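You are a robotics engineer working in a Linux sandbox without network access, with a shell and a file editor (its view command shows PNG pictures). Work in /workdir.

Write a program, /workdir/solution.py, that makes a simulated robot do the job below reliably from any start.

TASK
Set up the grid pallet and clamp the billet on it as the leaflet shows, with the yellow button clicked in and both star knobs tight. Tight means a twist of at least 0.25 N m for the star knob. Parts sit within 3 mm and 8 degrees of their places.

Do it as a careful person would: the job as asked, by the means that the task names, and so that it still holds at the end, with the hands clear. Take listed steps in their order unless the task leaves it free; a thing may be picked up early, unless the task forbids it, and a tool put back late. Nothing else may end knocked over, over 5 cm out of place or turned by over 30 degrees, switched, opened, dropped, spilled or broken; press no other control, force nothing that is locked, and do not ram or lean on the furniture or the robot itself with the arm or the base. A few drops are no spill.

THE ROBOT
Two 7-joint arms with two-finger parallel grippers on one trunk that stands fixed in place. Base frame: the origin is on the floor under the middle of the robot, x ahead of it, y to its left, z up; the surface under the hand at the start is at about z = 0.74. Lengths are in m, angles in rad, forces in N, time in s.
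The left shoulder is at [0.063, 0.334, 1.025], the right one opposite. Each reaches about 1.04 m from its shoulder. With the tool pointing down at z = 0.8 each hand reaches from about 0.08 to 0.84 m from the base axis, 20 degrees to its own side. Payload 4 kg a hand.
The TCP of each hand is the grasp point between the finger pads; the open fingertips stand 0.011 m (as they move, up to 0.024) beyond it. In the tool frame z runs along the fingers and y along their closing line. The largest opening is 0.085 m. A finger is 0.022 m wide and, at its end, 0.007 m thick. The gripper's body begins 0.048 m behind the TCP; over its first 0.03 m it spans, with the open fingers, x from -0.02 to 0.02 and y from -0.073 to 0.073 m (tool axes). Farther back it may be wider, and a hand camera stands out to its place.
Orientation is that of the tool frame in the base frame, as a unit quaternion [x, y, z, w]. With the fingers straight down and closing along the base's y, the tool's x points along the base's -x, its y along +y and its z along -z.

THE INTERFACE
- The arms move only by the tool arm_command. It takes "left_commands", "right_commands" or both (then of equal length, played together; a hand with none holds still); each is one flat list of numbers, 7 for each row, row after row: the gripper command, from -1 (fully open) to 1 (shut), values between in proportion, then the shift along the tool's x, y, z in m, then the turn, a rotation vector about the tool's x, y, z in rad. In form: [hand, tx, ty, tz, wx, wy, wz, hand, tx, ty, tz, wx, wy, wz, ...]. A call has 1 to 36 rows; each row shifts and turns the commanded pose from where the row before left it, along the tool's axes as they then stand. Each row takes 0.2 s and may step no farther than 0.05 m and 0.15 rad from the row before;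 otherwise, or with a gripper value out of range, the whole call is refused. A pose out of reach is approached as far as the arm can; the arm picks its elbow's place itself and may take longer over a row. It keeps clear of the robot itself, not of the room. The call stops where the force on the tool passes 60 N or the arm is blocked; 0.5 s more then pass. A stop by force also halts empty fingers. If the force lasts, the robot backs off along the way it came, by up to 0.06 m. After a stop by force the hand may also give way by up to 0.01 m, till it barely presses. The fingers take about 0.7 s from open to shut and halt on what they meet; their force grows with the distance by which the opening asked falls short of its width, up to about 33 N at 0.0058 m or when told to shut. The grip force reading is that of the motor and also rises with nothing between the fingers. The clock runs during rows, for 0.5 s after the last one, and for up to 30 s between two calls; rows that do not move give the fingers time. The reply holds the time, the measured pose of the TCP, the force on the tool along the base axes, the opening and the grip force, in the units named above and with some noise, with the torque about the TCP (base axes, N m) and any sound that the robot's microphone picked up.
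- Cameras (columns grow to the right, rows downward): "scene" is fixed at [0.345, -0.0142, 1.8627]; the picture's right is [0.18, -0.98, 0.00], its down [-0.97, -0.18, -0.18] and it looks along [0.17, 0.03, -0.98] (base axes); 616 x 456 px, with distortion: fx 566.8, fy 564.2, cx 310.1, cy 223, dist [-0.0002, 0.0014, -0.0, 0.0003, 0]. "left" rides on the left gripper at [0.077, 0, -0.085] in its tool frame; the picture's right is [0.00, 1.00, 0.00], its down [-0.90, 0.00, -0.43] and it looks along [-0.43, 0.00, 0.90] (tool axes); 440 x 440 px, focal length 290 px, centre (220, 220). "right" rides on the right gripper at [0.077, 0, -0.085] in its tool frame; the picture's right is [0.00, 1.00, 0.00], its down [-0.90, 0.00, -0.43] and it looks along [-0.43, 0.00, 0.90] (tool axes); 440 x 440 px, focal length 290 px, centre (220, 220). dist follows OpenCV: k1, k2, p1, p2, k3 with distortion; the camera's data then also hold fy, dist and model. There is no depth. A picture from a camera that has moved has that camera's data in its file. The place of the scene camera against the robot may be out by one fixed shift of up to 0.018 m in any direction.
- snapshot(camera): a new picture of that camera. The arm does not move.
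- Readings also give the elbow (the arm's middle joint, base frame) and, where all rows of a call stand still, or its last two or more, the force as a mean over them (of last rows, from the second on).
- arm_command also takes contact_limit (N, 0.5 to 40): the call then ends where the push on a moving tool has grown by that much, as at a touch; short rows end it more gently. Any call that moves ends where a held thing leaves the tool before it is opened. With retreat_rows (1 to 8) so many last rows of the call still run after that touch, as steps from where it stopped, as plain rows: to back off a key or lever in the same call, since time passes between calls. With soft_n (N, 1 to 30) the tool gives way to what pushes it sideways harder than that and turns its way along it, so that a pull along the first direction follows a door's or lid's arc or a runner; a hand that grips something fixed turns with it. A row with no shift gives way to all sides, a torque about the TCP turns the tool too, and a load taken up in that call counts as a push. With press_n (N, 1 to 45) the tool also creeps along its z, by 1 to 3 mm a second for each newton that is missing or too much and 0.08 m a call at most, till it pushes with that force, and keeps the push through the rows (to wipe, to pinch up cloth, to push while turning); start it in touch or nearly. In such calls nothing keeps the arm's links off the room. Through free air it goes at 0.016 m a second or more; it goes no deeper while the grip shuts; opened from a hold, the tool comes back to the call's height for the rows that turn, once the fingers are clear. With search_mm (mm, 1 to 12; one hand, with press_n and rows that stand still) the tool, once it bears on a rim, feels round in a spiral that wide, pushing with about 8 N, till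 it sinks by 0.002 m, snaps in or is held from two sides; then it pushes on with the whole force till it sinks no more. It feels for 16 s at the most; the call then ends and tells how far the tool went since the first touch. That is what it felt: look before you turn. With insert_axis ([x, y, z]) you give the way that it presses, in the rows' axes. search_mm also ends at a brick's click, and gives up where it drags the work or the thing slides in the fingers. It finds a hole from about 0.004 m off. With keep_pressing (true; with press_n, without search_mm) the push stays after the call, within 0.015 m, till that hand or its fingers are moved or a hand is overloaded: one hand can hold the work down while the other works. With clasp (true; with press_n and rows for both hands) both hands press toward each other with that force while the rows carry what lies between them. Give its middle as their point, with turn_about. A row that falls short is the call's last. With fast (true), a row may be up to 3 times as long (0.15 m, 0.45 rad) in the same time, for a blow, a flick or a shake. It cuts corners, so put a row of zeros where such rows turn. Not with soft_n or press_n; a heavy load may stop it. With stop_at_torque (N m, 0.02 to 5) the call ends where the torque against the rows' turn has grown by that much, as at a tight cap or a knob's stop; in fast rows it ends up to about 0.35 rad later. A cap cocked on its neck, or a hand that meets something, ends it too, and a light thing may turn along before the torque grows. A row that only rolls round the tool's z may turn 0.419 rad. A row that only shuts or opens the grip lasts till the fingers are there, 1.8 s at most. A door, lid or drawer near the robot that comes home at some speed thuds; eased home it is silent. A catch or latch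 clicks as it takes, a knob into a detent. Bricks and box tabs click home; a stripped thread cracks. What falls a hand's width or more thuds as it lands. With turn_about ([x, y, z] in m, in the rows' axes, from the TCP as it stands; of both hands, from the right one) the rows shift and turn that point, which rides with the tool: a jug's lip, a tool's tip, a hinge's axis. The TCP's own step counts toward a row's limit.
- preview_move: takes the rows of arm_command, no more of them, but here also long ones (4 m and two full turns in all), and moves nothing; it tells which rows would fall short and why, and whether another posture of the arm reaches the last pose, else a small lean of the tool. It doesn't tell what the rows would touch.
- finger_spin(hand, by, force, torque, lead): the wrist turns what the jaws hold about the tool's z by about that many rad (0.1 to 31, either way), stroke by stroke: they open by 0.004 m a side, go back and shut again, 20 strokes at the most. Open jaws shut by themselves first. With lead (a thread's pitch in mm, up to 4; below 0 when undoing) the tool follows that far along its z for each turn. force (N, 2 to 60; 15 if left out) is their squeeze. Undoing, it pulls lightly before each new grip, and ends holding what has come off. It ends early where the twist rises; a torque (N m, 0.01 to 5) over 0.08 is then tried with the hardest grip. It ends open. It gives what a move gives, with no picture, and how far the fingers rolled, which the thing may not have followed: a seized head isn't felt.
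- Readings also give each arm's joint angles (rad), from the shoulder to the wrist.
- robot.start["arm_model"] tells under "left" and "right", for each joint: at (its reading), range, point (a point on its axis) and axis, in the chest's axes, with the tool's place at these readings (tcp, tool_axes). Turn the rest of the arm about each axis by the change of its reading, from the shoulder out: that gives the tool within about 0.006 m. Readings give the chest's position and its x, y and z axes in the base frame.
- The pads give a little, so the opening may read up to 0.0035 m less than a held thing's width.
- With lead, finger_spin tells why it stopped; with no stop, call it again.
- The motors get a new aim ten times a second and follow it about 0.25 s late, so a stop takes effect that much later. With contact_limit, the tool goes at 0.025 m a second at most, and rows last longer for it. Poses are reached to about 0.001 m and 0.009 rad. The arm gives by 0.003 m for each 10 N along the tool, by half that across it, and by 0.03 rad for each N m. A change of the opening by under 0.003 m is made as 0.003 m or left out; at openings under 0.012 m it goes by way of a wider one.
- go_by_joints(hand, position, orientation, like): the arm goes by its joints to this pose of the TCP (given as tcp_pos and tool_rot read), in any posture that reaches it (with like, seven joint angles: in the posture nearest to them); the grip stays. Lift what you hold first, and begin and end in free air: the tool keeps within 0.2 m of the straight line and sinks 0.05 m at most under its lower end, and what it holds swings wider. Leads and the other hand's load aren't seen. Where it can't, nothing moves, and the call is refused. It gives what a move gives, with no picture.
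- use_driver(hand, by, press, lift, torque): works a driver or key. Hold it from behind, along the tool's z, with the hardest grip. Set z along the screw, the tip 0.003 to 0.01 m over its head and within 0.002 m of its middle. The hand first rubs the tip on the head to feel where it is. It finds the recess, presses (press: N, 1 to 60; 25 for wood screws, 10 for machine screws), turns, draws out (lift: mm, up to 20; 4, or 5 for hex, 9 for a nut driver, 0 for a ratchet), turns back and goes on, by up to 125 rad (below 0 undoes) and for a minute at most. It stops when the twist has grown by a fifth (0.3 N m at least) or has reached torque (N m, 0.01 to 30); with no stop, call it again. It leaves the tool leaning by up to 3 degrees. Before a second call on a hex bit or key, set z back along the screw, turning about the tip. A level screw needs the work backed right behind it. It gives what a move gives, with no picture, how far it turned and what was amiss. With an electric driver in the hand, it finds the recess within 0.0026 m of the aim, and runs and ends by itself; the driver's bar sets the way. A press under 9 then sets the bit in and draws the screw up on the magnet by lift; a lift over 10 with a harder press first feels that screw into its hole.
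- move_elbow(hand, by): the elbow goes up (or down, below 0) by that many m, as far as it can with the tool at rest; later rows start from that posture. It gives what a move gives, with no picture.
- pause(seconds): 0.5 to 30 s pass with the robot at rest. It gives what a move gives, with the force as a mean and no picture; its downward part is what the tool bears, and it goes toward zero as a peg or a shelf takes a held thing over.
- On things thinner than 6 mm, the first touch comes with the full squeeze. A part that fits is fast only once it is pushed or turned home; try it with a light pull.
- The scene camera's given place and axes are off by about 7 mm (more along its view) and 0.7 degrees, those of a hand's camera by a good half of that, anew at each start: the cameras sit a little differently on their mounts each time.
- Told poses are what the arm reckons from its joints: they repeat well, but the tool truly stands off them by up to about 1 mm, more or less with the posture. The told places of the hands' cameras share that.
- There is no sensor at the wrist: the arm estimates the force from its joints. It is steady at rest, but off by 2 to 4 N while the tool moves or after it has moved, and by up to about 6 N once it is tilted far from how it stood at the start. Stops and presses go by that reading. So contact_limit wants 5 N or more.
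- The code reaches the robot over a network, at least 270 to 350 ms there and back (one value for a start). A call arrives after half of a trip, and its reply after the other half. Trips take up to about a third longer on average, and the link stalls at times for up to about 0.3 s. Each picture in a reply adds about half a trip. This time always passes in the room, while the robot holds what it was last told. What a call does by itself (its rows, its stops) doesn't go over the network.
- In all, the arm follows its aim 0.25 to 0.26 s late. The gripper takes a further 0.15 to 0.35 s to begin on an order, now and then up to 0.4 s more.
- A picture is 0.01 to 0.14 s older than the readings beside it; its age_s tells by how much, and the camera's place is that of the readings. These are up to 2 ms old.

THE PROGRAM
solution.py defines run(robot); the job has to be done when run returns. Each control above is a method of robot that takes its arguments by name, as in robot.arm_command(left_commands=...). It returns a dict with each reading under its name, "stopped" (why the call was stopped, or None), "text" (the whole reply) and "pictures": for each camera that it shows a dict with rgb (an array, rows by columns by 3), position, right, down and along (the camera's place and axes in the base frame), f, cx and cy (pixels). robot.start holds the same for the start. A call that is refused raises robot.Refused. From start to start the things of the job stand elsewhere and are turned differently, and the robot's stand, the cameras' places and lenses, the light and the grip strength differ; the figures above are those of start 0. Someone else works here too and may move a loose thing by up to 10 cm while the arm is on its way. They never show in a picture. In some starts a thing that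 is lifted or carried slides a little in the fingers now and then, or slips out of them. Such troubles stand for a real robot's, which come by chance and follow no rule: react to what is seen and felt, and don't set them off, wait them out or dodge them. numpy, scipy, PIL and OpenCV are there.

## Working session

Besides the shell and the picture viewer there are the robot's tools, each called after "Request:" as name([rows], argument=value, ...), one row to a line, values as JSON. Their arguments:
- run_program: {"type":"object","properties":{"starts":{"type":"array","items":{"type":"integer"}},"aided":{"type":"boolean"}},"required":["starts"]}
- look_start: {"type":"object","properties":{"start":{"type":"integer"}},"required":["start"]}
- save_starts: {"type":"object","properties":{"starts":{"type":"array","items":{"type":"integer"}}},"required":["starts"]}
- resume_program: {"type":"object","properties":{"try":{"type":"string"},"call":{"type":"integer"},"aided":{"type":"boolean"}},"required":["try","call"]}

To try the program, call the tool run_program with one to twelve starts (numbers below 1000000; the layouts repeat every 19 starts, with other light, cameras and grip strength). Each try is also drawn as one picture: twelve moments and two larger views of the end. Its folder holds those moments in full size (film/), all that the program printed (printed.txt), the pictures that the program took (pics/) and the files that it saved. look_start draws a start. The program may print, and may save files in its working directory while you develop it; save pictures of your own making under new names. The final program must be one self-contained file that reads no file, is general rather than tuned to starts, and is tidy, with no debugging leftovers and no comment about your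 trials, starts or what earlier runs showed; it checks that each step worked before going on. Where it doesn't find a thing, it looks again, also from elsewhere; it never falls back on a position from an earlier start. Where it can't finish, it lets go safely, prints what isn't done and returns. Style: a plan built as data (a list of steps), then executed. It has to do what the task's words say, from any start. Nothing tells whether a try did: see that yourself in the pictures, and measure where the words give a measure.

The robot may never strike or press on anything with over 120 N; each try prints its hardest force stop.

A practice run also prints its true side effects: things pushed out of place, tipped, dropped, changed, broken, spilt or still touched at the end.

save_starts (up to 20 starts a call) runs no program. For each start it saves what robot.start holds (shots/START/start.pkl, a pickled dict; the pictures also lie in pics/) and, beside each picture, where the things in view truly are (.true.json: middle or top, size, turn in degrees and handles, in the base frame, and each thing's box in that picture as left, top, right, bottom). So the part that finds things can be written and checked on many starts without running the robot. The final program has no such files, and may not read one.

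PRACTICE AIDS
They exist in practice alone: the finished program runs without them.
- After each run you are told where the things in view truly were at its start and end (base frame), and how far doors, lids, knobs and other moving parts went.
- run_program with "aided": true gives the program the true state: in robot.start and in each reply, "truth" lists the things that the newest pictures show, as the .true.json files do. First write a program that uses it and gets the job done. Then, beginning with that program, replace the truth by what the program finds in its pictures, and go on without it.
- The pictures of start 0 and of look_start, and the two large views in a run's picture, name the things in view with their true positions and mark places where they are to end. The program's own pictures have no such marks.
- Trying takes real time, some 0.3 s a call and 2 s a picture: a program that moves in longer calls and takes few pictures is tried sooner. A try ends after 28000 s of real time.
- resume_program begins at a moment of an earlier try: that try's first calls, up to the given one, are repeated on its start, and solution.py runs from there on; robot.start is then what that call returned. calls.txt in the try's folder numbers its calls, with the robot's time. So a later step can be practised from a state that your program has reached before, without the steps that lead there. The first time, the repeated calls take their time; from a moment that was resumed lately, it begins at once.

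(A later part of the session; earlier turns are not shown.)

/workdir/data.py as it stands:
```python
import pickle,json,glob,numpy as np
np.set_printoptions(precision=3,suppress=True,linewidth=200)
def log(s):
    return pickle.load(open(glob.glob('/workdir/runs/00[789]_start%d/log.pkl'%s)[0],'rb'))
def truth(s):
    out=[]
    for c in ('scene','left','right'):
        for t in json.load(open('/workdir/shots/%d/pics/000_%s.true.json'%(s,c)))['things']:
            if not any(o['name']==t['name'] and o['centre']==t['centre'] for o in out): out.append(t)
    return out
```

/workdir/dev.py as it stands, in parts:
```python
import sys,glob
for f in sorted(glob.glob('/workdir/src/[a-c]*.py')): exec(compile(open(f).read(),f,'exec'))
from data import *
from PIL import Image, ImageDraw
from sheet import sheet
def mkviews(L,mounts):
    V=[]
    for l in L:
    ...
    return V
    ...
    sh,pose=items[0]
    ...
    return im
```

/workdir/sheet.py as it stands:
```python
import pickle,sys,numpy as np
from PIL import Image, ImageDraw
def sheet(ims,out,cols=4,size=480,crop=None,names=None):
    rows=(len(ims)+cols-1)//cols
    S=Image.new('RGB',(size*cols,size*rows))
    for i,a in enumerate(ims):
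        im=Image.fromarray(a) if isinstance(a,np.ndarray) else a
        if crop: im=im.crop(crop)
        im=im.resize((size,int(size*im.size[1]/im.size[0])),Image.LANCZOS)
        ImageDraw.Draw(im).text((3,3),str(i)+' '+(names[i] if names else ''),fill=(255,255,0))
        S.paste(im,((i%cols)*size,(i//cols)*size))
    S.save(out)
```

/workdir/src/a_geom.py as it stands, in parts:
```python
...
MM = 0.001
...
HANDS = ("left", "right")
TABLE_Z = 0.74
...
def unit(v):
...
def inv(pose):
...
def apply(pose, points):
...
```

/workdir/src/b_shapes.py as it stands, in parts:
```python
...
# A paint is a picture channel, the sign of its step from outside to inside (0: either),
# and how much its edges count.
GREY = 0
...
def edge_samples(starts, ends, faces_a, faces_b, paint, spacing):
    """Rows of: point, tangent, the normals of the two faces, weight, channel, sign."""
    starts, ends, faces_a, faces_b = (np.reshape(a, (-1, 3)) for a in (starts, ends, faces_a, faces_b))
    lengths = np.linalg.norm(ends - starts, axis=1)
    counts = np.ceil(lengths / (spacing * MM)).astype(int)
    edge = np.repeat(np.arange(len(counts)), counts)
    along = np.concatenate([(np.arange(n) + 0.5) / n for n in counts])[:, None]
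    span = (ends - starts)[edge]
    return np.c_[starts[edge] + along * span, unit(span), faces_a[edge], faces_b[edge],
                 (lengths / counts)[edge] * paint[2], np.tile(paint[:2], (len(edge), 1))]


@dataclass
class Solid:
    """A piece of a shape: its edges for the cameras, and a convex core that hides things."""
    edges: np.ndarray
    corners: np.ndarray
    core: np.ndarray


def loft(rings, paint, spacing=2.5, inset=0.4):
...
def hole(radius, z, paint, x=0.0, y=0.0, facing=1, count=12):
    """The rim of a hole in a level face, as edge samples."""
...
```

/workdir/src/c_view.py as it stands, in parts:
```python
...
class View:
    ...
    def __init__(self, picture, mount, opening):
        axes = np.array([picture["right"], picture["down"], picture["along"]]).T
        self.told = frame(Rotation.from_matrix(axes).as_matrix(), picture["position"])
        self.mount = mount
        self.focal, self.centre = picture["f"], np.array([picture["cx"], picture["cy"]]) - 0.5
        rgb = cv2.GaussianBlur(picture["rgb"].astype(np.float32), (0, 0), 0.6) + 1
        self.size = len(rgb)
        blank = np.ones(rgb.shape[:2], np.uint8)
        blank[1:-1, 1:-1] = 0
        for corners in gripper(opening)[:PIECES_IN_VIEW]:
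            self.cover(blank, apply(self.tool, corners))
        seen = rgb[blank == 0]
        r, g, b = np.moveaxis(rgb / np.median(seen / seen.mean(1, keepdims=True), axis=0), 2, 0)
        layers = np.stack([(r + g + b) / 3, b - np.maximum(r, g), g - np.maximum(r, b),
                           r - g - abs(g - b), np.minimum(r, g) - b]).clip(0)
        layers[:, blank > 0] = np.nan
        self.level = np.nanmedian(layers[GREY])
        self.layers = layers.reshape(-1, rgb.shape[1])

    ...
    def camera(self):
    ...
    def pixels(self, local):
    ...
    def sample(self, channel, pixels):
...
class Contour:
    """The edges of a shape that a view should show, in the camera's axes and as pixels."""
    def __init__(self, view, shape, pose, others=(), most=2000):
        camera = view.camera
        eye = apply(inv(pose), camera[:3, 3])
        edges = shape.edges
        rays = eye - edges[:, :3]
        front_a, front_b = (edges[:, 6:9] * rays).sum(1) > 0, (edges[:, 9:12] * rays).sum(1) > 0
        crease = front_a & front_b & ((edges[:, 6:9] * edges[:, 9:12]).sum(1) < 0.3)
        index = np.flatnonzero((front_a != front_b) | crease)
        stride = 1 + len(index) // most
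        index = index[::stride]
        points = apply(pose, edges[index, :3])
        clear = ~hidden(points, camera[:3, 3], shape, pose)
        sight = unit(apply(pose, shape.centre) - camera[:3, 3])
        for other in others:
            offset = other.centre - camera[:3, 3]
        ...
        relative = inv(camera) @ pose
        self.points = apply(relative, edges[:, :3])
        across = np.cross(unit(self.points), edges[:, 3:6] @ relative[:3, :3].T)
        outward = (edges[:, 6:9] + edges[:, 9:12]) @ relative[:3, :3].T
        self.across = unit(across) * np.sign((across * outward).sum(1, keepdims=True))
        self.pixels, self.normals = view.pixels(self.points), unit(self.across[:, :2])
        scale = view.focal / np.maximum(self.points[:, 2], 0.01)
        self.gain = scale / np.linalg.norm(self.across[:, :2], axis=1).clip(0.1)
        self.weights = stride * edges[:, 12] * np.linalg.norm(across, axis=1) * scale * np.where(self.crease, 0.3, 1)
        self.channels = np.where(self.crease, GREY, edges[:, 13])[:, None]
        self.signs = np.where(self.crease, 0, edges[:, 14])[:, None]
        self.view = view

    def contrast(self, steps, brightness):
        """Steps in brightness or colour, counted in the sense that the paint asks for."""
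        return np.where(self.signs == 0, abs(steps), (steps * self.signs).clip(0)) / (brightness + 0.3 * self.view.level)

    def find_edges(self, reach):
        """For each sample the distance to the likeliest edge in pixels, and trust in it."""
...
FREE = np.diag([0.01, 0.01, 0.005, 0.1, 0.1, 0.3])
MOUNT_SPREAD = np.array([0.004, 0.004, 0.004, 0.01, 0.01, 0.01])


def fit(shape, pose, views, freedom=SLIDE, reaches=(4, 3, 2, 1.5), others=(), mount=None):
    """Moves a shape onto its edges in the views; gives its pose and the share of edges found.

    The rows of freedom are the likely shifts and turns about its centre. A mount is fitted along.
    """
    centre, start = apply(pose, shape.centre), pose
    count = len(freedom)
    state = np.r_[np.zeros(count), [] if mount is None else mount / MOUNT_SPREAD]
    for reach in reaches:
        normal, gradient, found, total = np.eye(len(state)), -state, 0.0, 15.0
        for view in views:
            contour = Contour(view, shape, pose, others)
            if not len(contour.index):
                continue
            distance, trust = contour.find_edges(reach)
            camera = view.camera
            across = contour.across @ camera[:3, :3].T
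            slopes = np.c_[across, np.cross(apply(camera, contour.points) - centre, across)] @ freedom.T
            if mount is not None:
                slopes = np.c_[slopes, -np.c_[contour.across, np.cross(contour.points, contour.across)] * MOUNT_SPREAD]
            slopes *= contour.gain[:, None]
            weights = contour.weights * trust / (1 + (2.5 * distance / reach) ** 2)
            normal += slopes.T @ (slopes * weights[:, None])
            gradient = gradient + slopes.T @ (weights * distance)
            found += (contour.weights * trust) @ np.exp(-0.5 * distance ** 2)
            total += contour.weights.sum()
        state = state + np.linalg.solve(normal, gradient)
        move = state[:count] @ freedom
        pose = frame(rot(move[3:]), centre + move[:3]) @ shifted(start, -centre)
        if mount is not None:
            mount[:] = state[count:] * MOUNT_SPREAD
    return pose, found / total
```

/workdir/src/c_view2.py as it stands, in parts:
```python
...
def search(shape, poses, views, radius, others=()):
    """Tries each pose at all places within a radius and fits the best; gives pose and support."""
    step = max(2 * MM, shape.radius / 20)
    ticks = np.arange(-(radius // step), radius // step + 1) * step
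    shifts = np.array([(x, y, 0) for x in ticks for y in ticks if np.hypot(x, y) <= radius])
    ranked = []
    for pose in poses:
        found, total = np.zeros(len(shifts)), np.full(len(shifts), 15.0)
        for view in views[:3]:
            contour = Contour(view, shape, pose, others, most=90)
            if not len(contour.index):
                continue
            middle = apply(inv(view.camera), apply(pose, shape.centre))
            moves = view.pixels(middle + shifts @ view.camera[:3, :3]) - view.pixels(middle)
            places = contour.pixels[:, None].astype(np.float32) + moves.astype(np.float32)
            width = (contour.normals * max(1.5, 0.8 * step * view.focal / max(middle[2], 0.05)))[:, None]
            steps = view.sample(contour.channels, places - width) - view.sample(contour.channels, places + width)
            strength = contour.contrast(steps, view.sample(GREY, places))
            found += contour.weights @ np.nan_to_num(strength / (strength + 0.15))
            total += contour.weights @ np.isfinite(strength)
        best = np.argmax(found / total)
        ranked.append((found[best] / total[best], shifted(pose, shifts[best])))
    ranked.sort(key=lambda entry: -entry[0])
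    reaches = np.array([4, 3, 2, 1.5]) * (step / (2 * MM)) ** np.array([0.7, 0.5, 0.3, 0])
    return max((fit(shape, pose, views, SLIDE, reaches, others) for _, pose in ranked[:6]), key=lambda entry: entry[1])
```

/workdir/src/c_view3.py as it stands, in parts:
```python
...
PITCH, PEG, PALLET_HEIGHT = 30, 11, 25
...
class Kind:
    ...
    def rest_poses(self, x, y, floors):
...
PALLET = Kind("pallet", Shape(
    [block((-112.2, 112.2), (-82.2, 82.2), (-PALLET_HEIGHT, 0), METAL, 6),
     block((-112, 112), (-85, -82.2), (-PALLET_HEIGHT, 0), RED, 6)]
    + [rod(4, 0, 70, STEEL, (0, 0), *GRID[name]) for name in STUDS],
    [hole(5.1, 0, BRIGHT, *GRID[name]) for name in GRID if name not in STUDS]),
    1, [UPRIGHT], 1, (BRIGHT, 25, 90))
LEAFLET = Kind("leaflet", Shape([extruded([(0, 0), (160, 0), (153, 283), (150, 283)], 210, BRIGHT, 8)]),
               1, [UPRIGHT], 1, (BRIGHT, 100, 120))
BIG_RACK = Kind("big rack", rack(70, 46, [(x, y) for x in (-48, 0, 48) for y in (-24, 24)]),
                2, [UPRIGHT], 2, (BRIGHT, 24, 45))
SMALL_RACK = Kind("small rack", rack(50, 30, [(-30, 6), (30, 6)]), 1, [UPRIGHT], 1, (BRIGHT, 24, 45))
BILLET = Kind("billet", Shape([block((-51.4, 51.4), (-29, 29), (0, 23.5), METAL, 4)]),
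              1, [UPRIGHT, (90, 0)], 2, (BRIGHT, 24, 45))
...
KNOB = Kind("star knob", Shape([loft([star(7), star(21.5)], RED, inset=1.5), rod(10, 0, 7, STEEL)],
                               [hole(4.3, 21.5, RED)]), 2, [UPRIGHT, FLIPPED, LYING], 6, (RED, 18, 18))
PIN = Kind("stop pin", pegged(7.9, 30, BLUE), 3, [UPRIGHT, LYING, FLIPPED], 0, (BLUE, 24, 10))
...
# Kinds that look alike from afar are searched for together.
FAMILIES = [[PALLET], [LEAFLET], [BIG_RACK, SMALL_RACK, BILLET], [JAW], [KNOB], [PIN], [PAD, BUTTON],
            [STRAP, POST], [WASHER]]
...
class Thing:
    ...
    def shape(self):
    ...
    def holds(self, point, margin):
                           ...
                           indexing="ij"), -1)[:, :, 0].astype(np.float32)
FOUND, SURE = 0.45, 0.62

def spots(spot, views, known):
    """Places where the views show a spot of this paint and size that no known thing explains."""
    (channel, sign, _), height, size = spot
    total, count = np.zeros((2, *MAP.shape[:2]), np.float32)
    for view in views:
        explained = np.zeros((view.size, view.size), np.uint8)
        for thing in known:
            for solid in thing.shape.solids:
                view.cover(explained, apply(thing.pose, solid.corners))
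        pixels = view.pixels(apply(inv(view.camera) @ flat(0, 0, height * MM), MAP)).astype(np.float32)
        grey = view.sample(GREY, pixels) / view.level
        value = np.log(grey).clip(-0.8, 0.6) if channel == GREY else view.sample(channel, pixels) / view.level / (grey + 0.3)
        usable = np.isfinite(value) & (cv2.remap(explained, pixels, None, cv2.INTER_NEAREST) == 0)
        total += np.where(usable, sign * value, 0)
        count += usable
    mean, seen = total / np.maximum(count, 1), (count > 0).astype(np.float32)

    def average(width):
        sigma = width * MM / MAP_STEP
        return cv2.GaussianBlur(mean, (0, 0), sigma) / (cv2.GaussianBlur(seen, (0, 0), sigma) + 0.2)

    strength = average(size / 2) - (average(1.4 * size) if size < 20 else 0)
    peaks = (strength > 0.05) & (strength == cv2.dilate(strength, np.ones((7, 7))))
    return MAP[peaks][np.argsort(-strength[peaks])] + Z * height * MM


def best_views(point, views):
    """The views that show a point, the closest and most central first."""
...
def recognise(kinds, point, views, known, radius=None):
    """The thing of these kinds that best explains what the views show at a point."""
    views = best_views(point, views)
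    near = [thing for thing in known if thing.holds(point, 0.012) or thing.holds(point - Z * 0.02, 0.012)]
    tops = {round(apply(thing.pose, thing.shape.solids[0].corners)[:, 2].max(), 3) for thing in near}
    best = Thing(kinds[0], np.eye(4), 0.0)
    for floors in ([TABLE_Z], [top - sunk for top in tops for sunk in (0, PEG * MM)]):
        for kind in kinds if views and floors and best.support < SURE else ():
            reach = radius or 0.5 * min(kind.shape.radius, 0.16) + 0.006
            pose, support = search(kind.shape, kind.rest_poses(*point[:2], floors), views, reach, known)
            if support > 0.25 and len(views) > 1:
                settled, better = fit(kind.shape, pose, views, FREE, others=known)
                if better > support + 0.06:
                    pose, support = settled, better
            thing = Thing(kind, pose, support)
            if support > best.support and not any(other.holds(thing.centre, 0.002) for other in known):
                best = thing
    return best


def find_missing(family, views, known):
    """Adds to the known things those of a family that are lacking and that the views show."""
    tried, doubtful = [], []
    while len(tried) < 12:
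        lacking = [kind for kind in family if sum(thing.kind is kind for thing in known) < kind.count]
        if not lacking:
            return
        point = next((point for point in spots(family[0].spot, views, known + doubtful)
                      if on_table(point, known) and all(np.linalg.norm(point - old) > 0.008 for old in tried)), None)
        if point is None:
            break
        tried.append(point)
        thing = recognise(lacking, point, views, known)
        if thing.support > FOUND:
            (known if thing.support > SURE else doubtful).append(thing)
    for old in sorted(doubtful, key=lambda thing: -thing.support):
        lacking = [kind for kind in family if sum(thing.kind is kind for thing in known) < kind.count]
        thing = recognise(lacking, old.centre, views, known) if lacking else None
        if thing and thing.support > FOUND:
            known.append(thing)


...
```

```bash
cd /workdir; cat > dbg.py <<'E'
from dev import *
MO=pickle.load(open('mounts.pkl','rb'))
K={k.name:k for f in FAMILIES for k in f}
def load(s):
    M=MO[s] if s not in(1,2,3,4) else {h:np.zeros(6) for h in HANDS}
    return [v for v in mkviews(log(s),M) if v.name in('survey','pallet')],[Thing(K[n],p,su) for n,p,su in pickle.load(open('v/known%d.pkl'%s,'rb'))]
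def draw2(v,t,others,size=300):
    sh,pose=t.shape,t.pose
    c=v.pixels(apply(inv(v.camera),t.centre)); half=int(sh.radius*1.3*v.focal/np.linalg.norm(v.camera[:3,3]-pose[:3,3]))+5
    o=np.round(c-half).astype(int); k=size/(2*half)
    im=Image.fromarray(v.rgb).crop((*o,*(o+2*half))).resize((size,size),Image.BICUBIC); d=ImageDraw.Draw(im)
    C=Contour(v,sh,pose,others)
    if len(C.index):
      ds,tr=C.find_edges(1.5)
      for p,n,e,t_,w in zip((C.pixels-o+.5)*k-.5,C.normals,ds,tr,C.weights):
        if w>0: d.line([*p,*(p+n*e*k)],fill=(0,255,0) if t_>.6 else (255,0,0)); d.point([*p],fill=(255,0,255))
    d.text((3,15),'%s %.2f'%(t.kind.name,t.support),fill=(255,255,255))
    return im
if __name__=='__main__':
  ims=[]
  for a in sys.argv[1:]:
    s,n,i=a.split(':'); V,known=load(int(s)); t=[t for t in known if n in t.kind.name][int(i)]
    vs=best_views(t.centre,V)[:3]; ims+=[draw2(v,t,[o for o in known if o is not t]) for v in vs]+[Image.new('RGB',(9,9))]*(3-len(vs))
  sheet(ims,'v/a.png',6,300)
E
python3 dbg.py 5:pad:2 5:pad:3 11:post:0 11:post:1 6:pin:2 6:billet:0 5:strap:1 5:post:1
```

```text
(no output)
```

View /workdir/v/a.png

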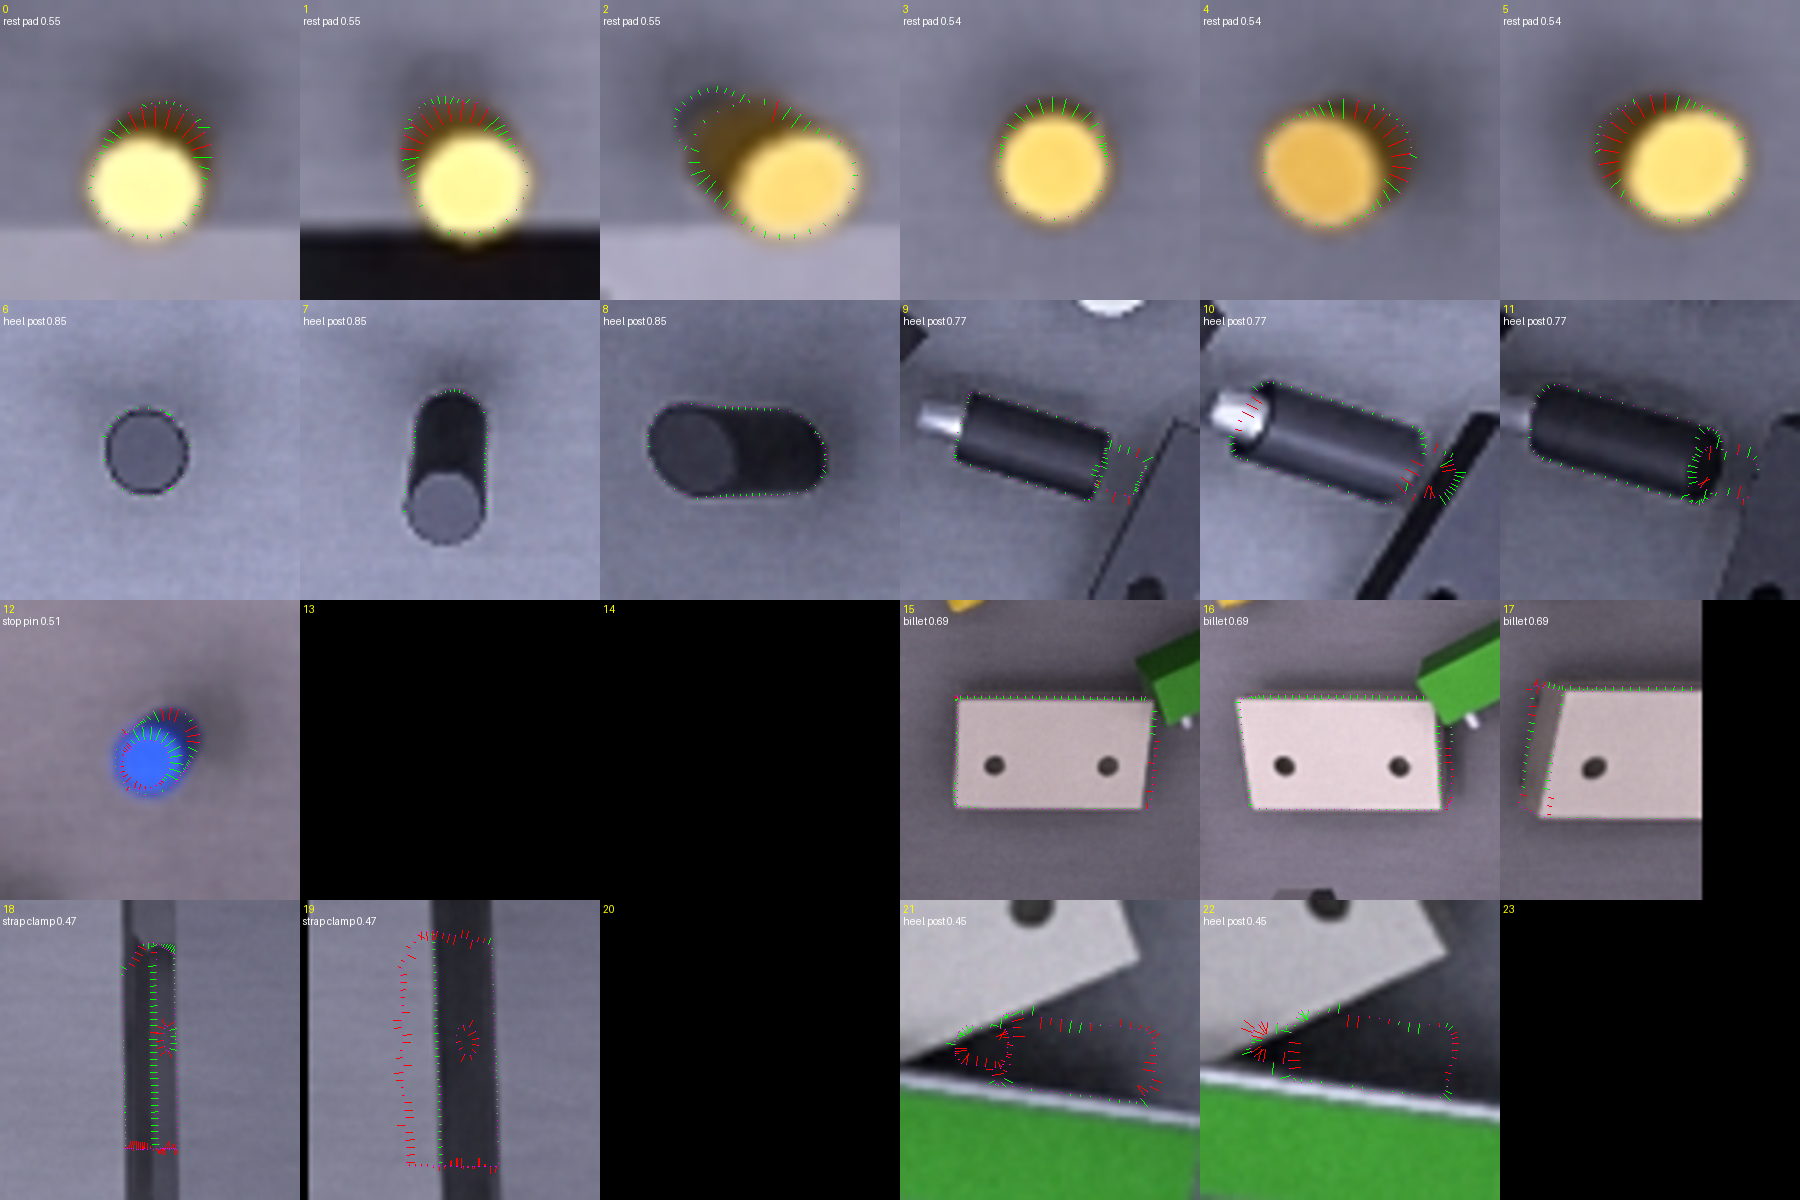

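```bash
cd /workdir; python3 - <<'E'
s=open('src/b_shapes.py').read()
s=s.replace("(lengths / counts)[edge] * paint[2], np.tile(paint[:2], (len(edge), 1))]","(lengths / counts)[edge], np.tile(paint, (len(edge), 1))]").replace("two faces, weight, channel, sign","two faces, length, paint").replace("# and how much its edges count.","# and how exact its edges are.")
open('src/b_shapes.py','w').write(s)
s=open('src/c_view.py').read()
s=s.replace("""        layers[:, blank > 0] = np.nan
        self.level = np.nanmedian(layers[GREY])
""","""        layers /= np.median(layers[GREY][blank == 0])
        layers[1:] *= 1.3 / (layers[GREY] + 0.3)
        layers[:, blank > 0] = np.nan
""")
s=s.replace("""        return np.where(self.signs == 0, abs(steps), (steps * self.signs).clip(0)) / (brightness + 0.3 * self.view.level)
""","""        steps = np.where(self.signs == 0, abs(steps), (steps * self.signs).clip(0))
        return steps / np.where(self.channels == GREY, brightness + 0.3, 1.3)
""")
s=s.replace("edges[:, 9:12]).sum(1) < 0.3)","edges[:, 9:12]).sum(1) < 0.75)")
s=s.replace("""        self.weights = stride * edges[:, 12] * np.linalg.norm(across, axis=1) * scale * np.where(self.crease, 0.3, 1)
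""","""        bend = np.where(self.crease, 0.4 * (1 - (edges[:, 6:9] * edges[:, 9:12]).sum(1)), 1)
        self.weights = stride * edges[:, 12] * np.linalg.norm(across, axis=1) * scale * bend
        self.exactness = edges[:, 15]
""")
s=s.replace("weights = contour.weights * trust / (1 +","weights = contour.weights * contour.exactness * trust / (1 +")
s=s.replace("""            found += (contour.weights * trust) @ np.exp(-0.5 * distance ** 2)
""","""            slack = (0.7 + 0.4 * MM * contour.gain) / contour.exactness ** 0.3
            found += (contour.weights * trust) @ np.exp(-0.5 * (distance / slack) ** 2)
""")
s=s.replace("    return pose, found / total","    return Match(pose, found / total, found - 0.45 * total)")
s=s.replace('''def fit(''','''@dataclass
class Match:
    pose: np.ndarray
    support: float          # the share of the expected edges that the pictures show
    evidence: float         # their length, less a part of that of all expected edges


def fit(''').replace("in the views; gives its pose and the share of edges found.","in the views.")
open('src/c_view.py','w').write(s)
s=open('src/c_view2.py').read()
s=s.replace("for _, pose in ranked[:6]), key=lambda entry: entry[1])","for _, pose in ranked[:8]),\n               key=lambda match: match.evidence)").replace("and fits the best; gives pose and support.","and fits the best of them.")
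open('src/c_view2.py','w').write(s)
s=open('src/c_view3.py').read()
s=s.replace("""        grey = view.sample(GREY, pixels) / view.level
        value = np.log(grey).clip(-0.8, 0.6) if channel == GREY else view.sample(channel, pixels) / view.level / (grey + 0.3)
""","""        value = view.sample(channel, pixels)
        value = np.log(value).clip(-0.8, 0.6) if channel == GREY else value
""")
a=s.index("    best = Thing(kinds[0]"); b=s.index("def find_missing")
s=s[:a]+'''    best, evidence = Thing(kinds[0], np.eye(4), 0.0), -np.inf
    for floors in ([TABLE_Z], [top - sunk for top in tops for sunk in (0, PEG * MM)]):
        for kind in kinds if views and floors and best.support < SURE else ():
            reach = radius or 0.5 * min(kind.shape.radius, 0.16) + 0.006
            match = search(kind.shape, kind.rest_poses(*point[:2], floors), views, reach, known)
            if 0.3 < match.support < SURE and len(views) > 1:
                leaning = fit(kind.shape, match.pose, views, FREE, others=known)
                match = leaning if leaning.support > match.support + 0.1 else match
            thing = Thing(kind, match.pose, match.support)
            if DEBUG: print(kind.name,point,floors,len(views),thing.centre,round(match.pose[2,2],2),round(match.support,2),round(match.evidence))
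            if match.evidence > evidence and not any(other.holds(thing.centre, 0.002) for other in known):
                best, evidence = thing, match.evidence
    return best


'''+s[b:]
s=s.replace("FOUND, SURE = 0.45, 0.62","FOUND, SURE = 0.52, 0.68\nDEBUG=0")
open('src/c_view3.py','w').write(s)
E
export OMP_NUM_THREADS=1 OPENBLAS_NUM_THREADS=1; python3 det.py 0 5 6 7 8 9 10 & python3 det.py 11 12 13 14 15 16 17 18; wait
```

```text
11 [1, 1, 4, 1, 1, 1, 4, 4, 1] MISS ['leaflet'] ['button s0.72 t90', 'rest pad s0.67 e1 t0/0', 'rest pad s0.60 e1 t68/68', 'heel post s0.72 e10 t90/90']
0 [1, 1, 9, 0, 1, 1, 3, 9, 1]  [] ['big rack s0.68 t0', 'billet s0.63 e1 t0/0', 'star knob s0.67 t0', 'button s0.66 t90', 'heel post s0.68 e1 t90/90']
5 [1, 0, 4, 1, 1, 1, 2, 13, 1] MISS ['strap clamp', 'heel post'] ['button s0.73 t90']
12 [1, 0, 7, 2, 1, 2, 4, 12, 6] MISS ['big rack', 'billet'] ['big rack s0.64 t0', 'side jaw s0.66 e1 t78/78', 'stop pin s0.76 e4 t1/0', 'stop pin s0.65 e2 t0/0', 'stop pin s0.55 e1 t0/0', 'rest pad s0.67 e1 t0/0', 'rest pad s0.68 e1 t0/0', 'button s0.65 t90', 'heel post s0.67 e1 t0/0', 'washer s0.67 e2 t0/0']
6 [1, 2, 8, 1, 2, 2, 3, 8, 1] MISS ['leaflet', 'small rack'] ['billet s0.69 e337 t16/0', 'star knob s0.68 t0', 'stop pin s0.67 e1 t0/0', 'button s0.73 t90', 'rest pad s0.65 e1 t180/180']
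13 [1, 2, 5, 1, 1, 1, 2, 14, 1]  [] ['billet s0.60 e1 t0/0', 'button s0.68 t90', 'heel post s0.67 e1 t0/0', 'strap clamp s0.60 e391 t90/0']
14 [1, 0, 5, 1, 1, 1, 2, 5, 1]  [] ['billet s0.66 e1 t0/0', 'star knob s0.66 t0', 'button s0.74 t90']
7 [1, 1, 6, 1, 1, 2, 3, 6, 1]  [] ['billet s0.65 e1 t0/0', 'button s0.67 t90']
15 [1, 1, 4, 1, 1, 1, 2, 5, 1] MISS ['rest pad'] ['button s0.69 t90']
8 [1, 1, 5, 1, 1, 1, 3, 5, 1]  [] ['big rack s0.66 t0', 'big rack s0.63 t0', 'star knob s0.59 t0', 'rest pad s0.64 e1 t0/0', 'button s0.60 t90']
9 [1, 1, 4, 1, 1, 1, 2, 6, 1]  [] ['button s0.75 t90']
16 [1, 1, 10, 1, 1, 1, 4, 8, 1] MISS ['small rack'] ['billet s0.68 e416 t11/0', 'big rack s0.65 t1', 'big rack s0.59 t0', 'star knob s0.67 t0', 'button s0.72 t90', 'rest pad s0.66 e1 t0/0', 'rest pad s0.67 e1 t0/0', 'rest pad s0.60 e1 t0/0']
10 [1, 1, 8, 1, 1, 1, 2, 7, 1]  [] ['billet s0.66 e0 t0/0', 'big rack s0.66 t0', 'star knob s0.67 t0', 'stop pin s0.67 e1 t0/0', 'button s0.69 t90']
17 [1, 1, 5, 3, 1, 2, 2, 5, 6]  [] ['side jaw s0.64 e2 t78/78', 'star knob s0.65 t0', 'star knob s0.64 t0', 'stop pin s0.67 e2 t0/0', 'stop pin s0.64 e1 t0/0', 'stop pin s0.64 e2 t0/0', 'button s0.68 t90', 'rest pad s0.67 e1 t0/0', 'washer s0.62 e0 t0/0']
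18 [1, 0, 4, 1, 1, 1, 4, 4, 1]  [] ['star knob s0.65 t0', 'rest pad s0.67 e1 t0/0', 'rest pad s0.66 e1 t0/0', 'button s0.63 t90']
```

```bash
cd /workdir; cat > dbg2.py <<'E'
from dbg import *
import dev
s,fi=int(sys.argv[1]),int(sys.argv[2]); V,known=load(s)
known=[t for t in known if any(t.kind in f for f in FAMILIES[:fi])]; dev.DEBUG=1
find_missing(FAMILIES[fi],V,known)
E
export OMP_NUM_THREADS=1 OPENBLAS_NUM_THREADS=1; python3 dbg2.py 6 2 | head -20;  python3 dbg2.py 6 1 | head -4; python3 dbg2.py 11 1 | head -4;  python3 dbg2.py 5 7 | head -12; python3 dbg2.py 15 6 | tail -5;  python3 dbg.py 12:rack:0 12:pin:0 12:pallet:0 17:jaw:0 13:billet:0 8:knob:1 8:button:0 13:strap:1
```

```text
big rack [ 0.52  -0.34   0.764] [0.74] 6 [ 0.521 -0.35   0.75 ] 1.0 0.81 1035
small rack [ 0.52  -0.34   0.764] [0.74] 6 [ 0.505 -0.367  0.752] 1.0 0.36 -157
billet [ 0.52  -0.34   0.764] [0.74] 6 [ 0.504 -0.367  0.752] 1.0 0.42 -40
big rack [ 0.3   -0.042  0.764] [0.74] 6 [ 0.275 -0.046  0.752] 1.0 0.18 -689
small rack [ 0.3   -0.042  0.764] [0.74] 6 [ 0.303 -0.046  0.752] 1.0 0.35 -191
billet [ 0.3   -0.042  0.764] [0.74] 6 [ 0.303 -0.045  0.752] 1.0 0.64 315
big rack [0.518 0.172 0.764] [0.74] 6 [0.52  0.191 0.752] 1.0 0.68 657
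small rack [0.518 0.172 0.764] [0.74] 6 [0.505 0.172 0.752] 1.0 0.42 -53
billet [0.518 0.172 0.764] [0.74] 6 [0.504 0.173 0.752] 1.0 0.46 17
small rack [ 0.33  -0.378  0.764] [0.74] 3 [ 0.332 -0.379  0.752] 1.0 0.57 100
billet [ 0.33  -0.378  0.764] [0.74] 3 [ 0.329 -0.381  0.75 ] 0.96 0.69 170
small rack [ 0.746 -0.072  0.764] [0.74] 6 [ 0.723 -0.053  0.752] 1.0 0.27 -347
small rack [ 0.796 -0.154  0.764] [0.74] 4 [ 0.787 -0.179  0.752] 1.0 0.3 -195
small rack [ 0.916 -0.106  0.764] [0.74] 4 [ 0.928 -0.121  0.752] 1.0 0.24 -165
small rack [ 0.902 -0.234  0.764] [0.74] 4 [ 0.926 -0.217  0.752] 1.0 0.25 -161
small rack [ 0.834 -0.256  0.764] [0.74] 4 [ 0.81  -0.258  0.752] 1.0 0.25 -223
small rack [0.78  0.01  0.764] [0.74] 4 [0.771 0.007 0.752] 1.0 0.27 -214
small rack [ 0.734 -0.268  0.764] [0.74] 5 [ 0.71  -0.248  0.752] 1.0 0.43 -27
small rack [0.896 0.01  0.764] [0.74] 3 [0.863 0.013 0.752] 1.0 0.22 -228
small rack [ 0.303 -0.045  0.752] [0.74] 6 [ 0.302 -0.045  0.752] 1.0 0.38 -138
leaflet [ 0.83  -0.134  0.84 ] [0.74] 3 [ 0.782 -0.168  0.896] 1.0 0.51 85
leaflet [ 0.512 -0.348  0.84 ] [0.74] 3 [ 0.482 -0.268  0.881] 1.0 0.14 -295
leaflet [0.53  0.204 0.84 ] [0.74] 4 [0.571 0.132 0.881] 1.0 0.09 -600
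leaflet [0.862 0.06  0.84 ] [0.74] 3 [0.835 0.042 0.881] 1.0 0.45 5
leaflet [0.598 0.316 0.84 ] [0.74] 2 [0.596 0.237 0.882] 1.0 0.12 -233
leaflet [ 0.58  -0.256  0.84 ] [0.74] 1 [ 0.533 -0.228  0.882] 1.0 0.27 -59
strap clamp [0.194 0.444 0.755] [0.74] 1 [0.185 0.42  0.747] -1.0 0.3 -25
heel post [0.194 0.444 0.755] [0.74] 1 [0.202 0.448 0.763] 1.0 0.42 -3
strap clamp [0.37  0.318 0.755] [0.74] 3 [0.365 0.326 0.752] 0.0 0.19 -118
heel post [0.37  0.318 0.755] [0.74] 3 [0.37  0.317 0.763] 1.0 0.82 70
strap clamp [ 0.348 -0.408  0.755] [0.74] 2 [ 0.344 -0.39   0.747] 1.0 0.25 -30
heel post [ 0.348 -0.408  0.755] [0.74] 2 [ 0.345 -0.397  0.749] 0.0 0.4 -6
strap clamp [ 0.348 -0.408  0.755] [np.float64(0.781), np.float64(0.77)] 2 [ 0.342 -0.389  0.777] 1.0 0.41 -17
heel post [ 0.348 -0.408  0.755] [np.float64(0.781), np.float64(0.77)] 2 [ 0.353 -0.409  0.779] 0.0 0.42 -6
strap clamp [0.744 0.474 0.755] [0.74] 2 [0.718 0.478 0.751] -0.18 0.47 7
heel post [0.744 0.474 0.755] [0.74] 2 [0.744 0.476 0.749] 0.0 0.29 -34
strap clamp [0.414 0.11  0.755] [0.74] 6 [0.395 0.099 0.747] 1.0 0.81 519
heel post [0.414 0.11  0.755] [0.74] 6 [0.408 0.103 0.749] 0.0 0.38 -60
rest pad [ 0.616 -0.312  0.755] [0.74] 6 [ 0.617 -0.311  0.749] 0.0 0.59 90
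button [ 0.616 -0.312  0.755] [0.74] 6 [ 0.617 -0.309  0.75 ] 0.0 0.69 168
rest pad [0.548 0.01  0.755] [0.74] 6 [0.548 0.009 0.751] 1.0 0.69 98
rest pad [0.67  0.284 0.755] [0.74] 3 [0.671 0.284 0.752] 1.0 0.72 46
rest pad [0.506 0.026 0.755] [0.74] 5 [0.506 0.027 0.752] 1.0 0.74 85
```

View /workdir/v/a.png

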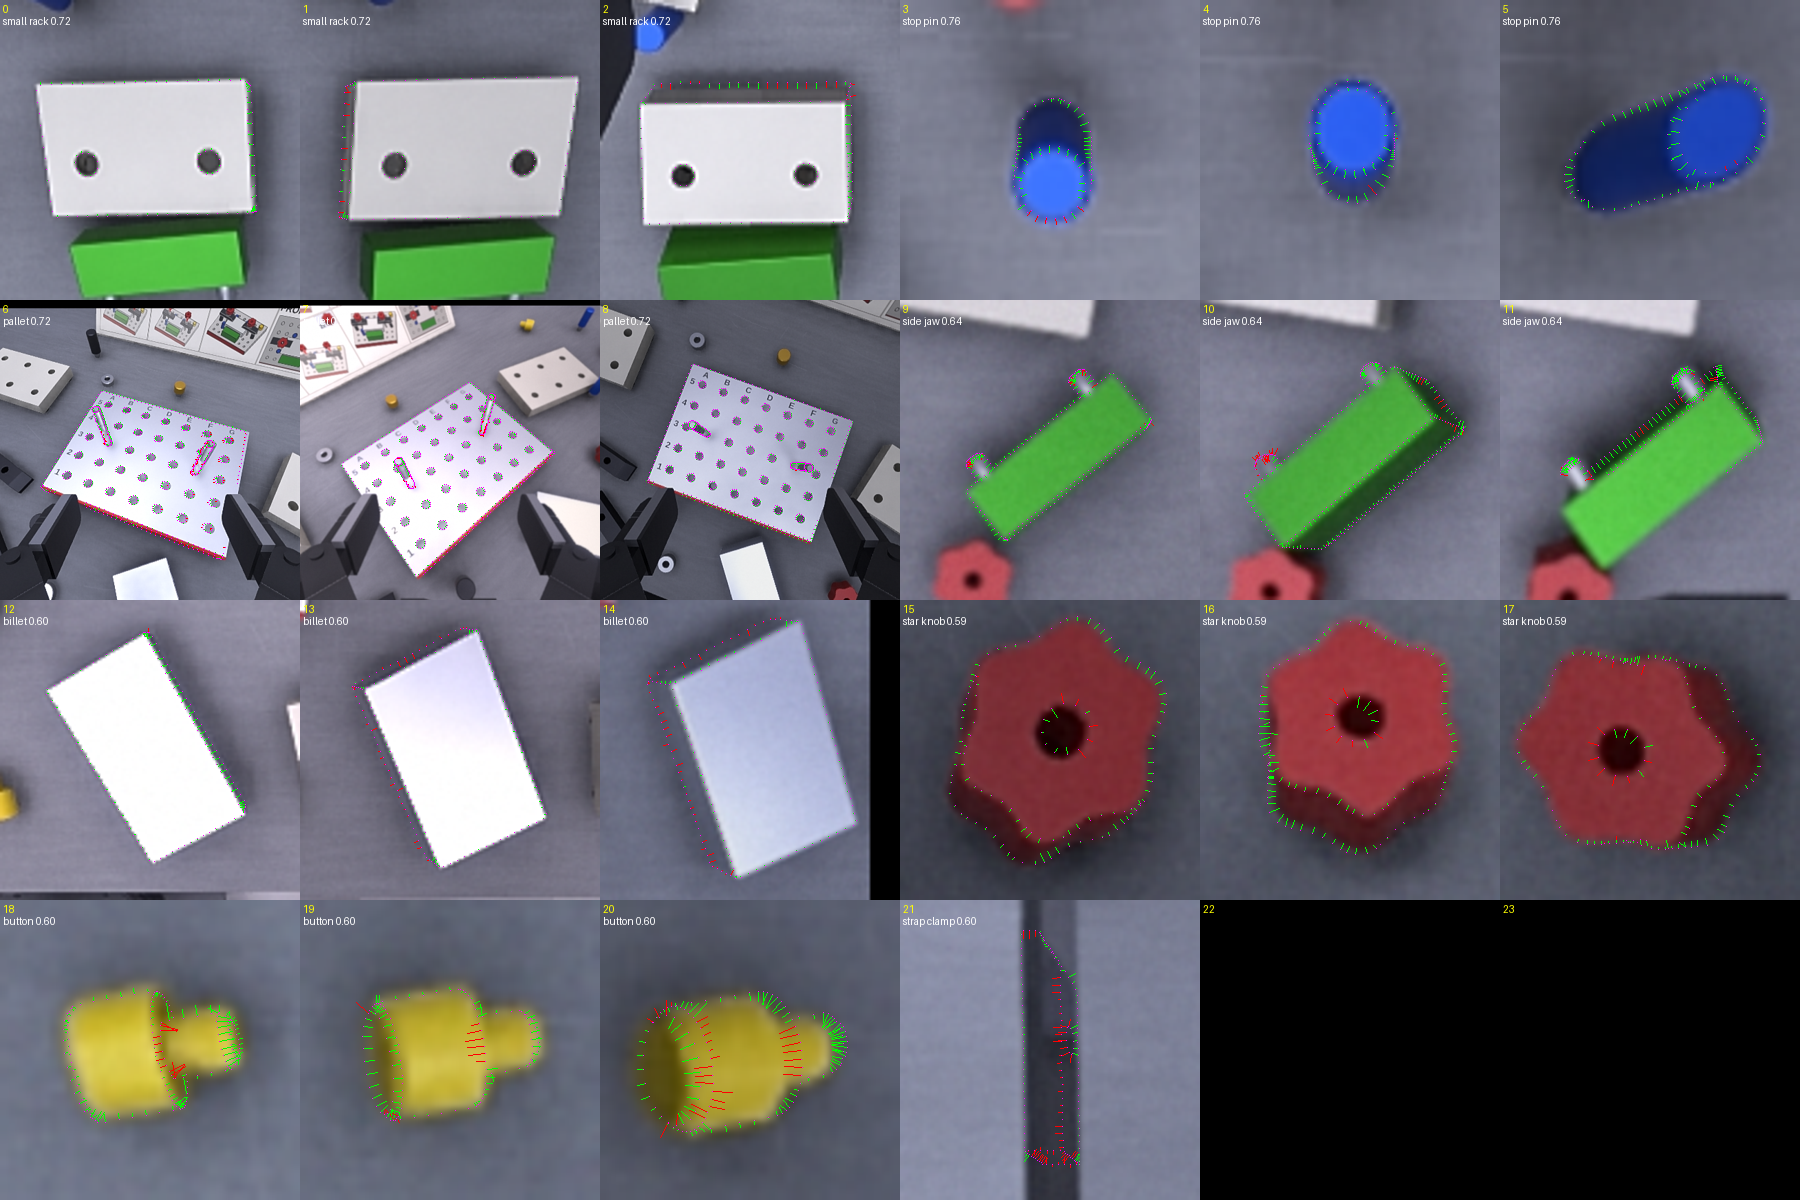

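```bash
cd /workdir; python3 - <<'E'
s=open('src/c_view.py').read()
s=s.replace("""        layers[1:] *= 1.3 / (layers[GREY] + 0.3)
""","")
a=s.index("        bend = np.where"); b=s.index("SLIDE =")
s=s[:a]+'''        upper = np.maximum(edges[:, 6:9] @ pose[2, :3], edges[:, 9:12] @ pose[2, :3]) > 0.8
        plain = (edges[:, 13:16] == METAL).all(1)
        salience = np.where(plain, np.where(upper, 1, 0.1),
                            np.where(self.crease, 0.4 * (1 - (edges[:, 6:9] * edges[:, 9:12]).sum(1)), 1))
        self.weights = stride * edges[:, 12] * np.linalg.norm(across, axis=1) * scale * salience
        self.exactness = edges[:, 15]
        self.channels = np.where(self.crease, GREY, edges[:, 13])[:, None]
        self.signs = np.where(self.crease, 0, edges[:, 14])[:, None]
        self.view = view

    def sample(self, pixels):
        return self.view.sample(GREY, pixels) + 0.3, self.view.sample(self.channels, pixels)

    def contrast(self, grey_in, paint_in, grey_out, paint_out):
        """The step in brightness or in depth of colour, counted in the sense that the paint asks for."""
        steps = np.where(self.channels == GREY, 2 * (grey_in - grey_out) / (grey_in + grey_out),
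                         paint_in / grey_in - paint_out / grey_out)
        return np.where(self.signs == 0, abs(steps), (steps * self.signs).clip(0))

    def find_edges(self, reach):
        """For each sample the distance to the likeliest edge in pixels, and the trust in it."""
        offsets = np.arange(-np.ceil(reach) - 2, np.ceil(reach) + 2.1, 0.5)
        grey, paint = self.sample(self.pixels[:, None] + self.normals[:, None] * offsets[:, None])
        wide = self.contrast(grey[:, :-8], paint[:, :-8], grey[:, 8:], paint[:, 8:])
        narrow = self.contrast(grey[:, 2:-6], paint[:, 2:-6], grey[:, 6:-2], paint[:, 6:-2])
        contrast = np.nan_to_num(np.where(self.channels == GREY, narrow, 0.7 * wide))
        slope = np.hypot(grey[:, 1:-5] - grey[:, 5:-1], (paint[:, 1:-5] - paint[:, 5:-1]) * (self.channels != GREY))
        before, here, after = slope[:, :-2], slope[:, 1:-1], slope[:, 2:]
        offsets = offsets[4:-4]
        peak = (here >= before) & (here > after)
        best = (peak * np.sqrt(contrast) * np.exp(-0.7 * (offsets / reach) ** 2)).argmax(1)
        before, here, after, peak, contrast = (a[np.arange(len(best)), best] for a in (before, here, after, peak, contrast))
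        distance = offsets[best] + np.where(peak, 0.25 * (after - before) / (2 * here - before - after).clip(1e-6), 0)
        self.weights = self.weights * np.isfinite(wide[:, len(offsets) // 2])
        return distance, peak * contrast ** 2 / (contrast ** 2 + 0.07 ** 2)


'''+s[b:]
s=s.replace("normal, gradient, found, total = np.eye(len(state)), -state, 0.0, 15.0","normal, gradient = np.eye(len(state)), -state\n        found, total = np.zeros(len(BEARINGS)), np.full(len(BEARINGS), 8.0)")
s=s.replace("""            found += (contour.weights * trust) @ np.exp(-0.5 * (distance / slack) ** 2)
            total += contour.weights.sum()
""","""            shares = contour.weights[:, None] * (unit(across[:, :2]) @ BEARINGS.T) ** 2
            found += (trust * np.exp(-0.5 * (distance / slack) ** 2)) @ shares
            total += shares.sum(0)
""")
s=s.replace("return Match(pose, found / total, found - 0.45 * total)","support = (found.sum() / total.sum() + (found / total).min()) / 2\n    return Match(pose, support, (support - 0.45) * total.mean())")
s=s.replace("MOUNT_SPREAD =","BEARINGS = np.array([[np.cos(angle), np.sin(angle)] for angle in np.arange(6) * np.pi / 6])\nMOUNT_SPREAD =",1)
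s=s.replace("that the pictures show\n","that the pictures show, the worst bearing counting half\n")
open('src/c_view.py','w').write(s)
s=open('src/c_view2.py').read()
s=s.replace("""            steps = view.sample(contour.channels, places - width) - view.sample(contour.channels, places + width)
            strength = contour.contrast(steps, view.sample(GREY, places))
""","""            strength = contour.contrast(*contour.sample(places - width), *contour.sample(places + width))
""").replace("for view in views[:3]:","for view in views[:3] if shape.radius < 0.1 else views:").replace("step = max(2 * MM, shape.radius / 20)","step = np.clip(shape.radius / 20, 2 * MM, 8 * MM)")
open('src/c_view2.py','w').write(s)
s=open('src/c_view3.py').read()
s=s.replace("""        for thing in known:
            for solid""","""        for thing in known:
            if thing.kind in FLAT_TOPS and sign * size > 0 and size < 20 or thing.kind in FLAT_TOPS and size == 16: continue
            for solid""")
s=s.replace("value = np.log(value).clip(-0.8, 0.6) if channel == GREY else value","value = np.log(value).clip(-0.8, 0 if size == 16 else 0.6) if channel == GREY else value / (view.sample(GREY, pixels) + 0.3)")
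s=s.replace("FAMILIES = ","FLAT_TOPS = (PALLET, BIG_RACK, SMALL_RACK, BILLET)\nFAMILIES = ")
s=s.replace("210, BRIGHT, 8)","210, (GREY, 0, 0.9), 8)").replace("[hole(4.3, 21.5, RED)]","[hole(4.3, 21.5, BRIGHT)]")
s=s.replace("    views = best_views(point, views)\n","    views = best_views(point, views) if kinds != [LEAFLET] else [v for v in views if v.camera[0,3]>0.6]\n")
s=s.replace("while len(tried) < 12","while len(tried) < 16").replace("FOUND, SURE = 0.52, 0.68","FOUND, SURE = 0.55, 0.68")
open('src/c_view3.py','w').write(s)
E
export OMP_NUM_THREADS=1 OPENBLAS_NUM_THREADS=1; python3 det.py 0 5 6 7 8 9 10 & python3 det.py 11 12 13 14 15 16 17 18; wait
```

```text
11 [2, 4, 4, 2, 1, 1, 7, 14, 1] MISS ['leaflet'] ['rest pad s0.67 e1 t0/0', 'rest pad s0.64 e1 t0/0', 'rest pad s0.63 e2 t0/0', 'button s0.62 t90', 'rest pad s0.59 e1 t68/68']
0 [2, 5, 6, 1, 1, 1, 5, 13, 1] MISS ['leaflet', 'button'] ['rest pad s0.63 e1 t0/0', 'heel post s0.65 e1 t90/90']
5 [2, 6, 5, 2, 1, 1, 6, 24, 1] MISS ['leaflet'] ['rest pad s0.65 e1 t0/0', 'button s0.65 t90', 'rest pad s0.65 e1 t0/0', 'rest pad s0.67 e1 t0/0']
12 [2, 2, 8, 3, 1, 3, 6, 19, 12]  [] ['billet s0.59 e3 t0/0', 'side jaw s0.66 e1 t78/78', 'stop pin s0.80 e4 t0/0', 'stop pin s0.68 e2 t0/0', 'rest pad s0.64 e1 t0/0', 'rest pad s0.64 e1 t0/0', 'rest pad s0.61 e1 t0/0', 'rest pad s0.57 e1 t0/0', 'button s0.56 t90', 'heel post s0.67 e1 t0/0', 'heel post s0.66 e1 t0/0', 'washer s0.64 e2 t0/0']
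6 [2, 5, 5, 1, 1, 2, 5, 7, 1] MISS ['leaflet'] ['stop pin s0.60 e2 t180/0', 'button s0.62 t90', 'rest pad s0.60 e2 t0/0']
13 [2, 5, 8, 2, 1, 1, 9, 17, 1] MISS ['leaflet', 'button'] ['rest pad s0.68 e192 t90/0', 'rest pad s0.64 e1 t0/0', 'rest pad s0.63 e1 t0/0', 'heel post s0.65 e1 t0/0']
7 [2, 10, 8, 2, 1, 2, 6, 9, 1] MISS ['leaflet', 'button'] ['rest pad s0.70 e461 t88/0', 'rest pad s0.67 e1 t0/0', 'rest pad s0.65 e1 t0/0', 'rest pad s0.61 e1 t0/0']
14 [2, 6, 5, 2, 1, 1, 5, 10, 1] MISS ['leaflet'] ['button s0.63 t90', 'rest pad s0.61 e1 t0/0', 'rest pad s0.62 e1 t0/0', 'rest pad s0.61 e2 t0/0']
8 [2, 7, 6, 2, 8, 1, 5, 6, 1] MISS ['leaflet', 'rest pad'] ['star knob s0.61 t0', 'rest pad s0.66 e1 t0/0', 'button s0.63 t87', 'rest pad s0.62 e1 t0/0']
15 [2, 6, 6, 2, 1, 1, 6, 6, 1] MISS ['leaflet', 'rest pad'] ['button s0.63 t90', 'rest pad s0.63 e1 t0/0', 'rest pad s0.61 e1 t0/0', 'rest pad s0.58 e1 t0/0']
9 [2, 9, 7, 2, 1, 1, 4, 7, 1] MISS ['leaflet'] ['button s0.59 t90']
16 [2, 6, 4, 1, 1, 1, 8, 6, 1] MISS ['leaflet', 'button'] ['rest pad s0.66 e544 t90/0', 'rest pad s0.58 e1 t0/0', 'rest pad s0.57 e1 t0/0']
10 [2, 5, 5, 2, 4, 1, 7, 8, 1] MISS ['leaflet'] ['star knob s0.66 t0', 'rest pad s0.62 e1 t0/0', 'rest pad s0.64 e1 t0/0', 'button s0.61 t90']
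17 [2, 3, 5, 4, 6, 3, 5, 16, 1] MISS ['button'] ['side jaw s0.61 e2 t78/78', 'star knob s0.67 t0', 'stop pin s0.67 e1 t0/0', 'rest pad s0.68 e1 t0/0', 'rest pad s0.63 e1 t0/0', 'rest pad s0.63 e330 t90/0', 'rest pad s0.61 e1 t0/0', 'heel post s0.67 e1 t0/0']
18 [2, 14, 5, 2, 1, 1, 9, 17, 1] MISS ['leaflet', 'button', 'heel post'] ['rest pad s0.66 e1 t0/0', 'rest pad s0.66 e1 t0/0', 'rest pad s0.60 e1 t0/0', 'rest pad s0.59 e304 t90/0']
```

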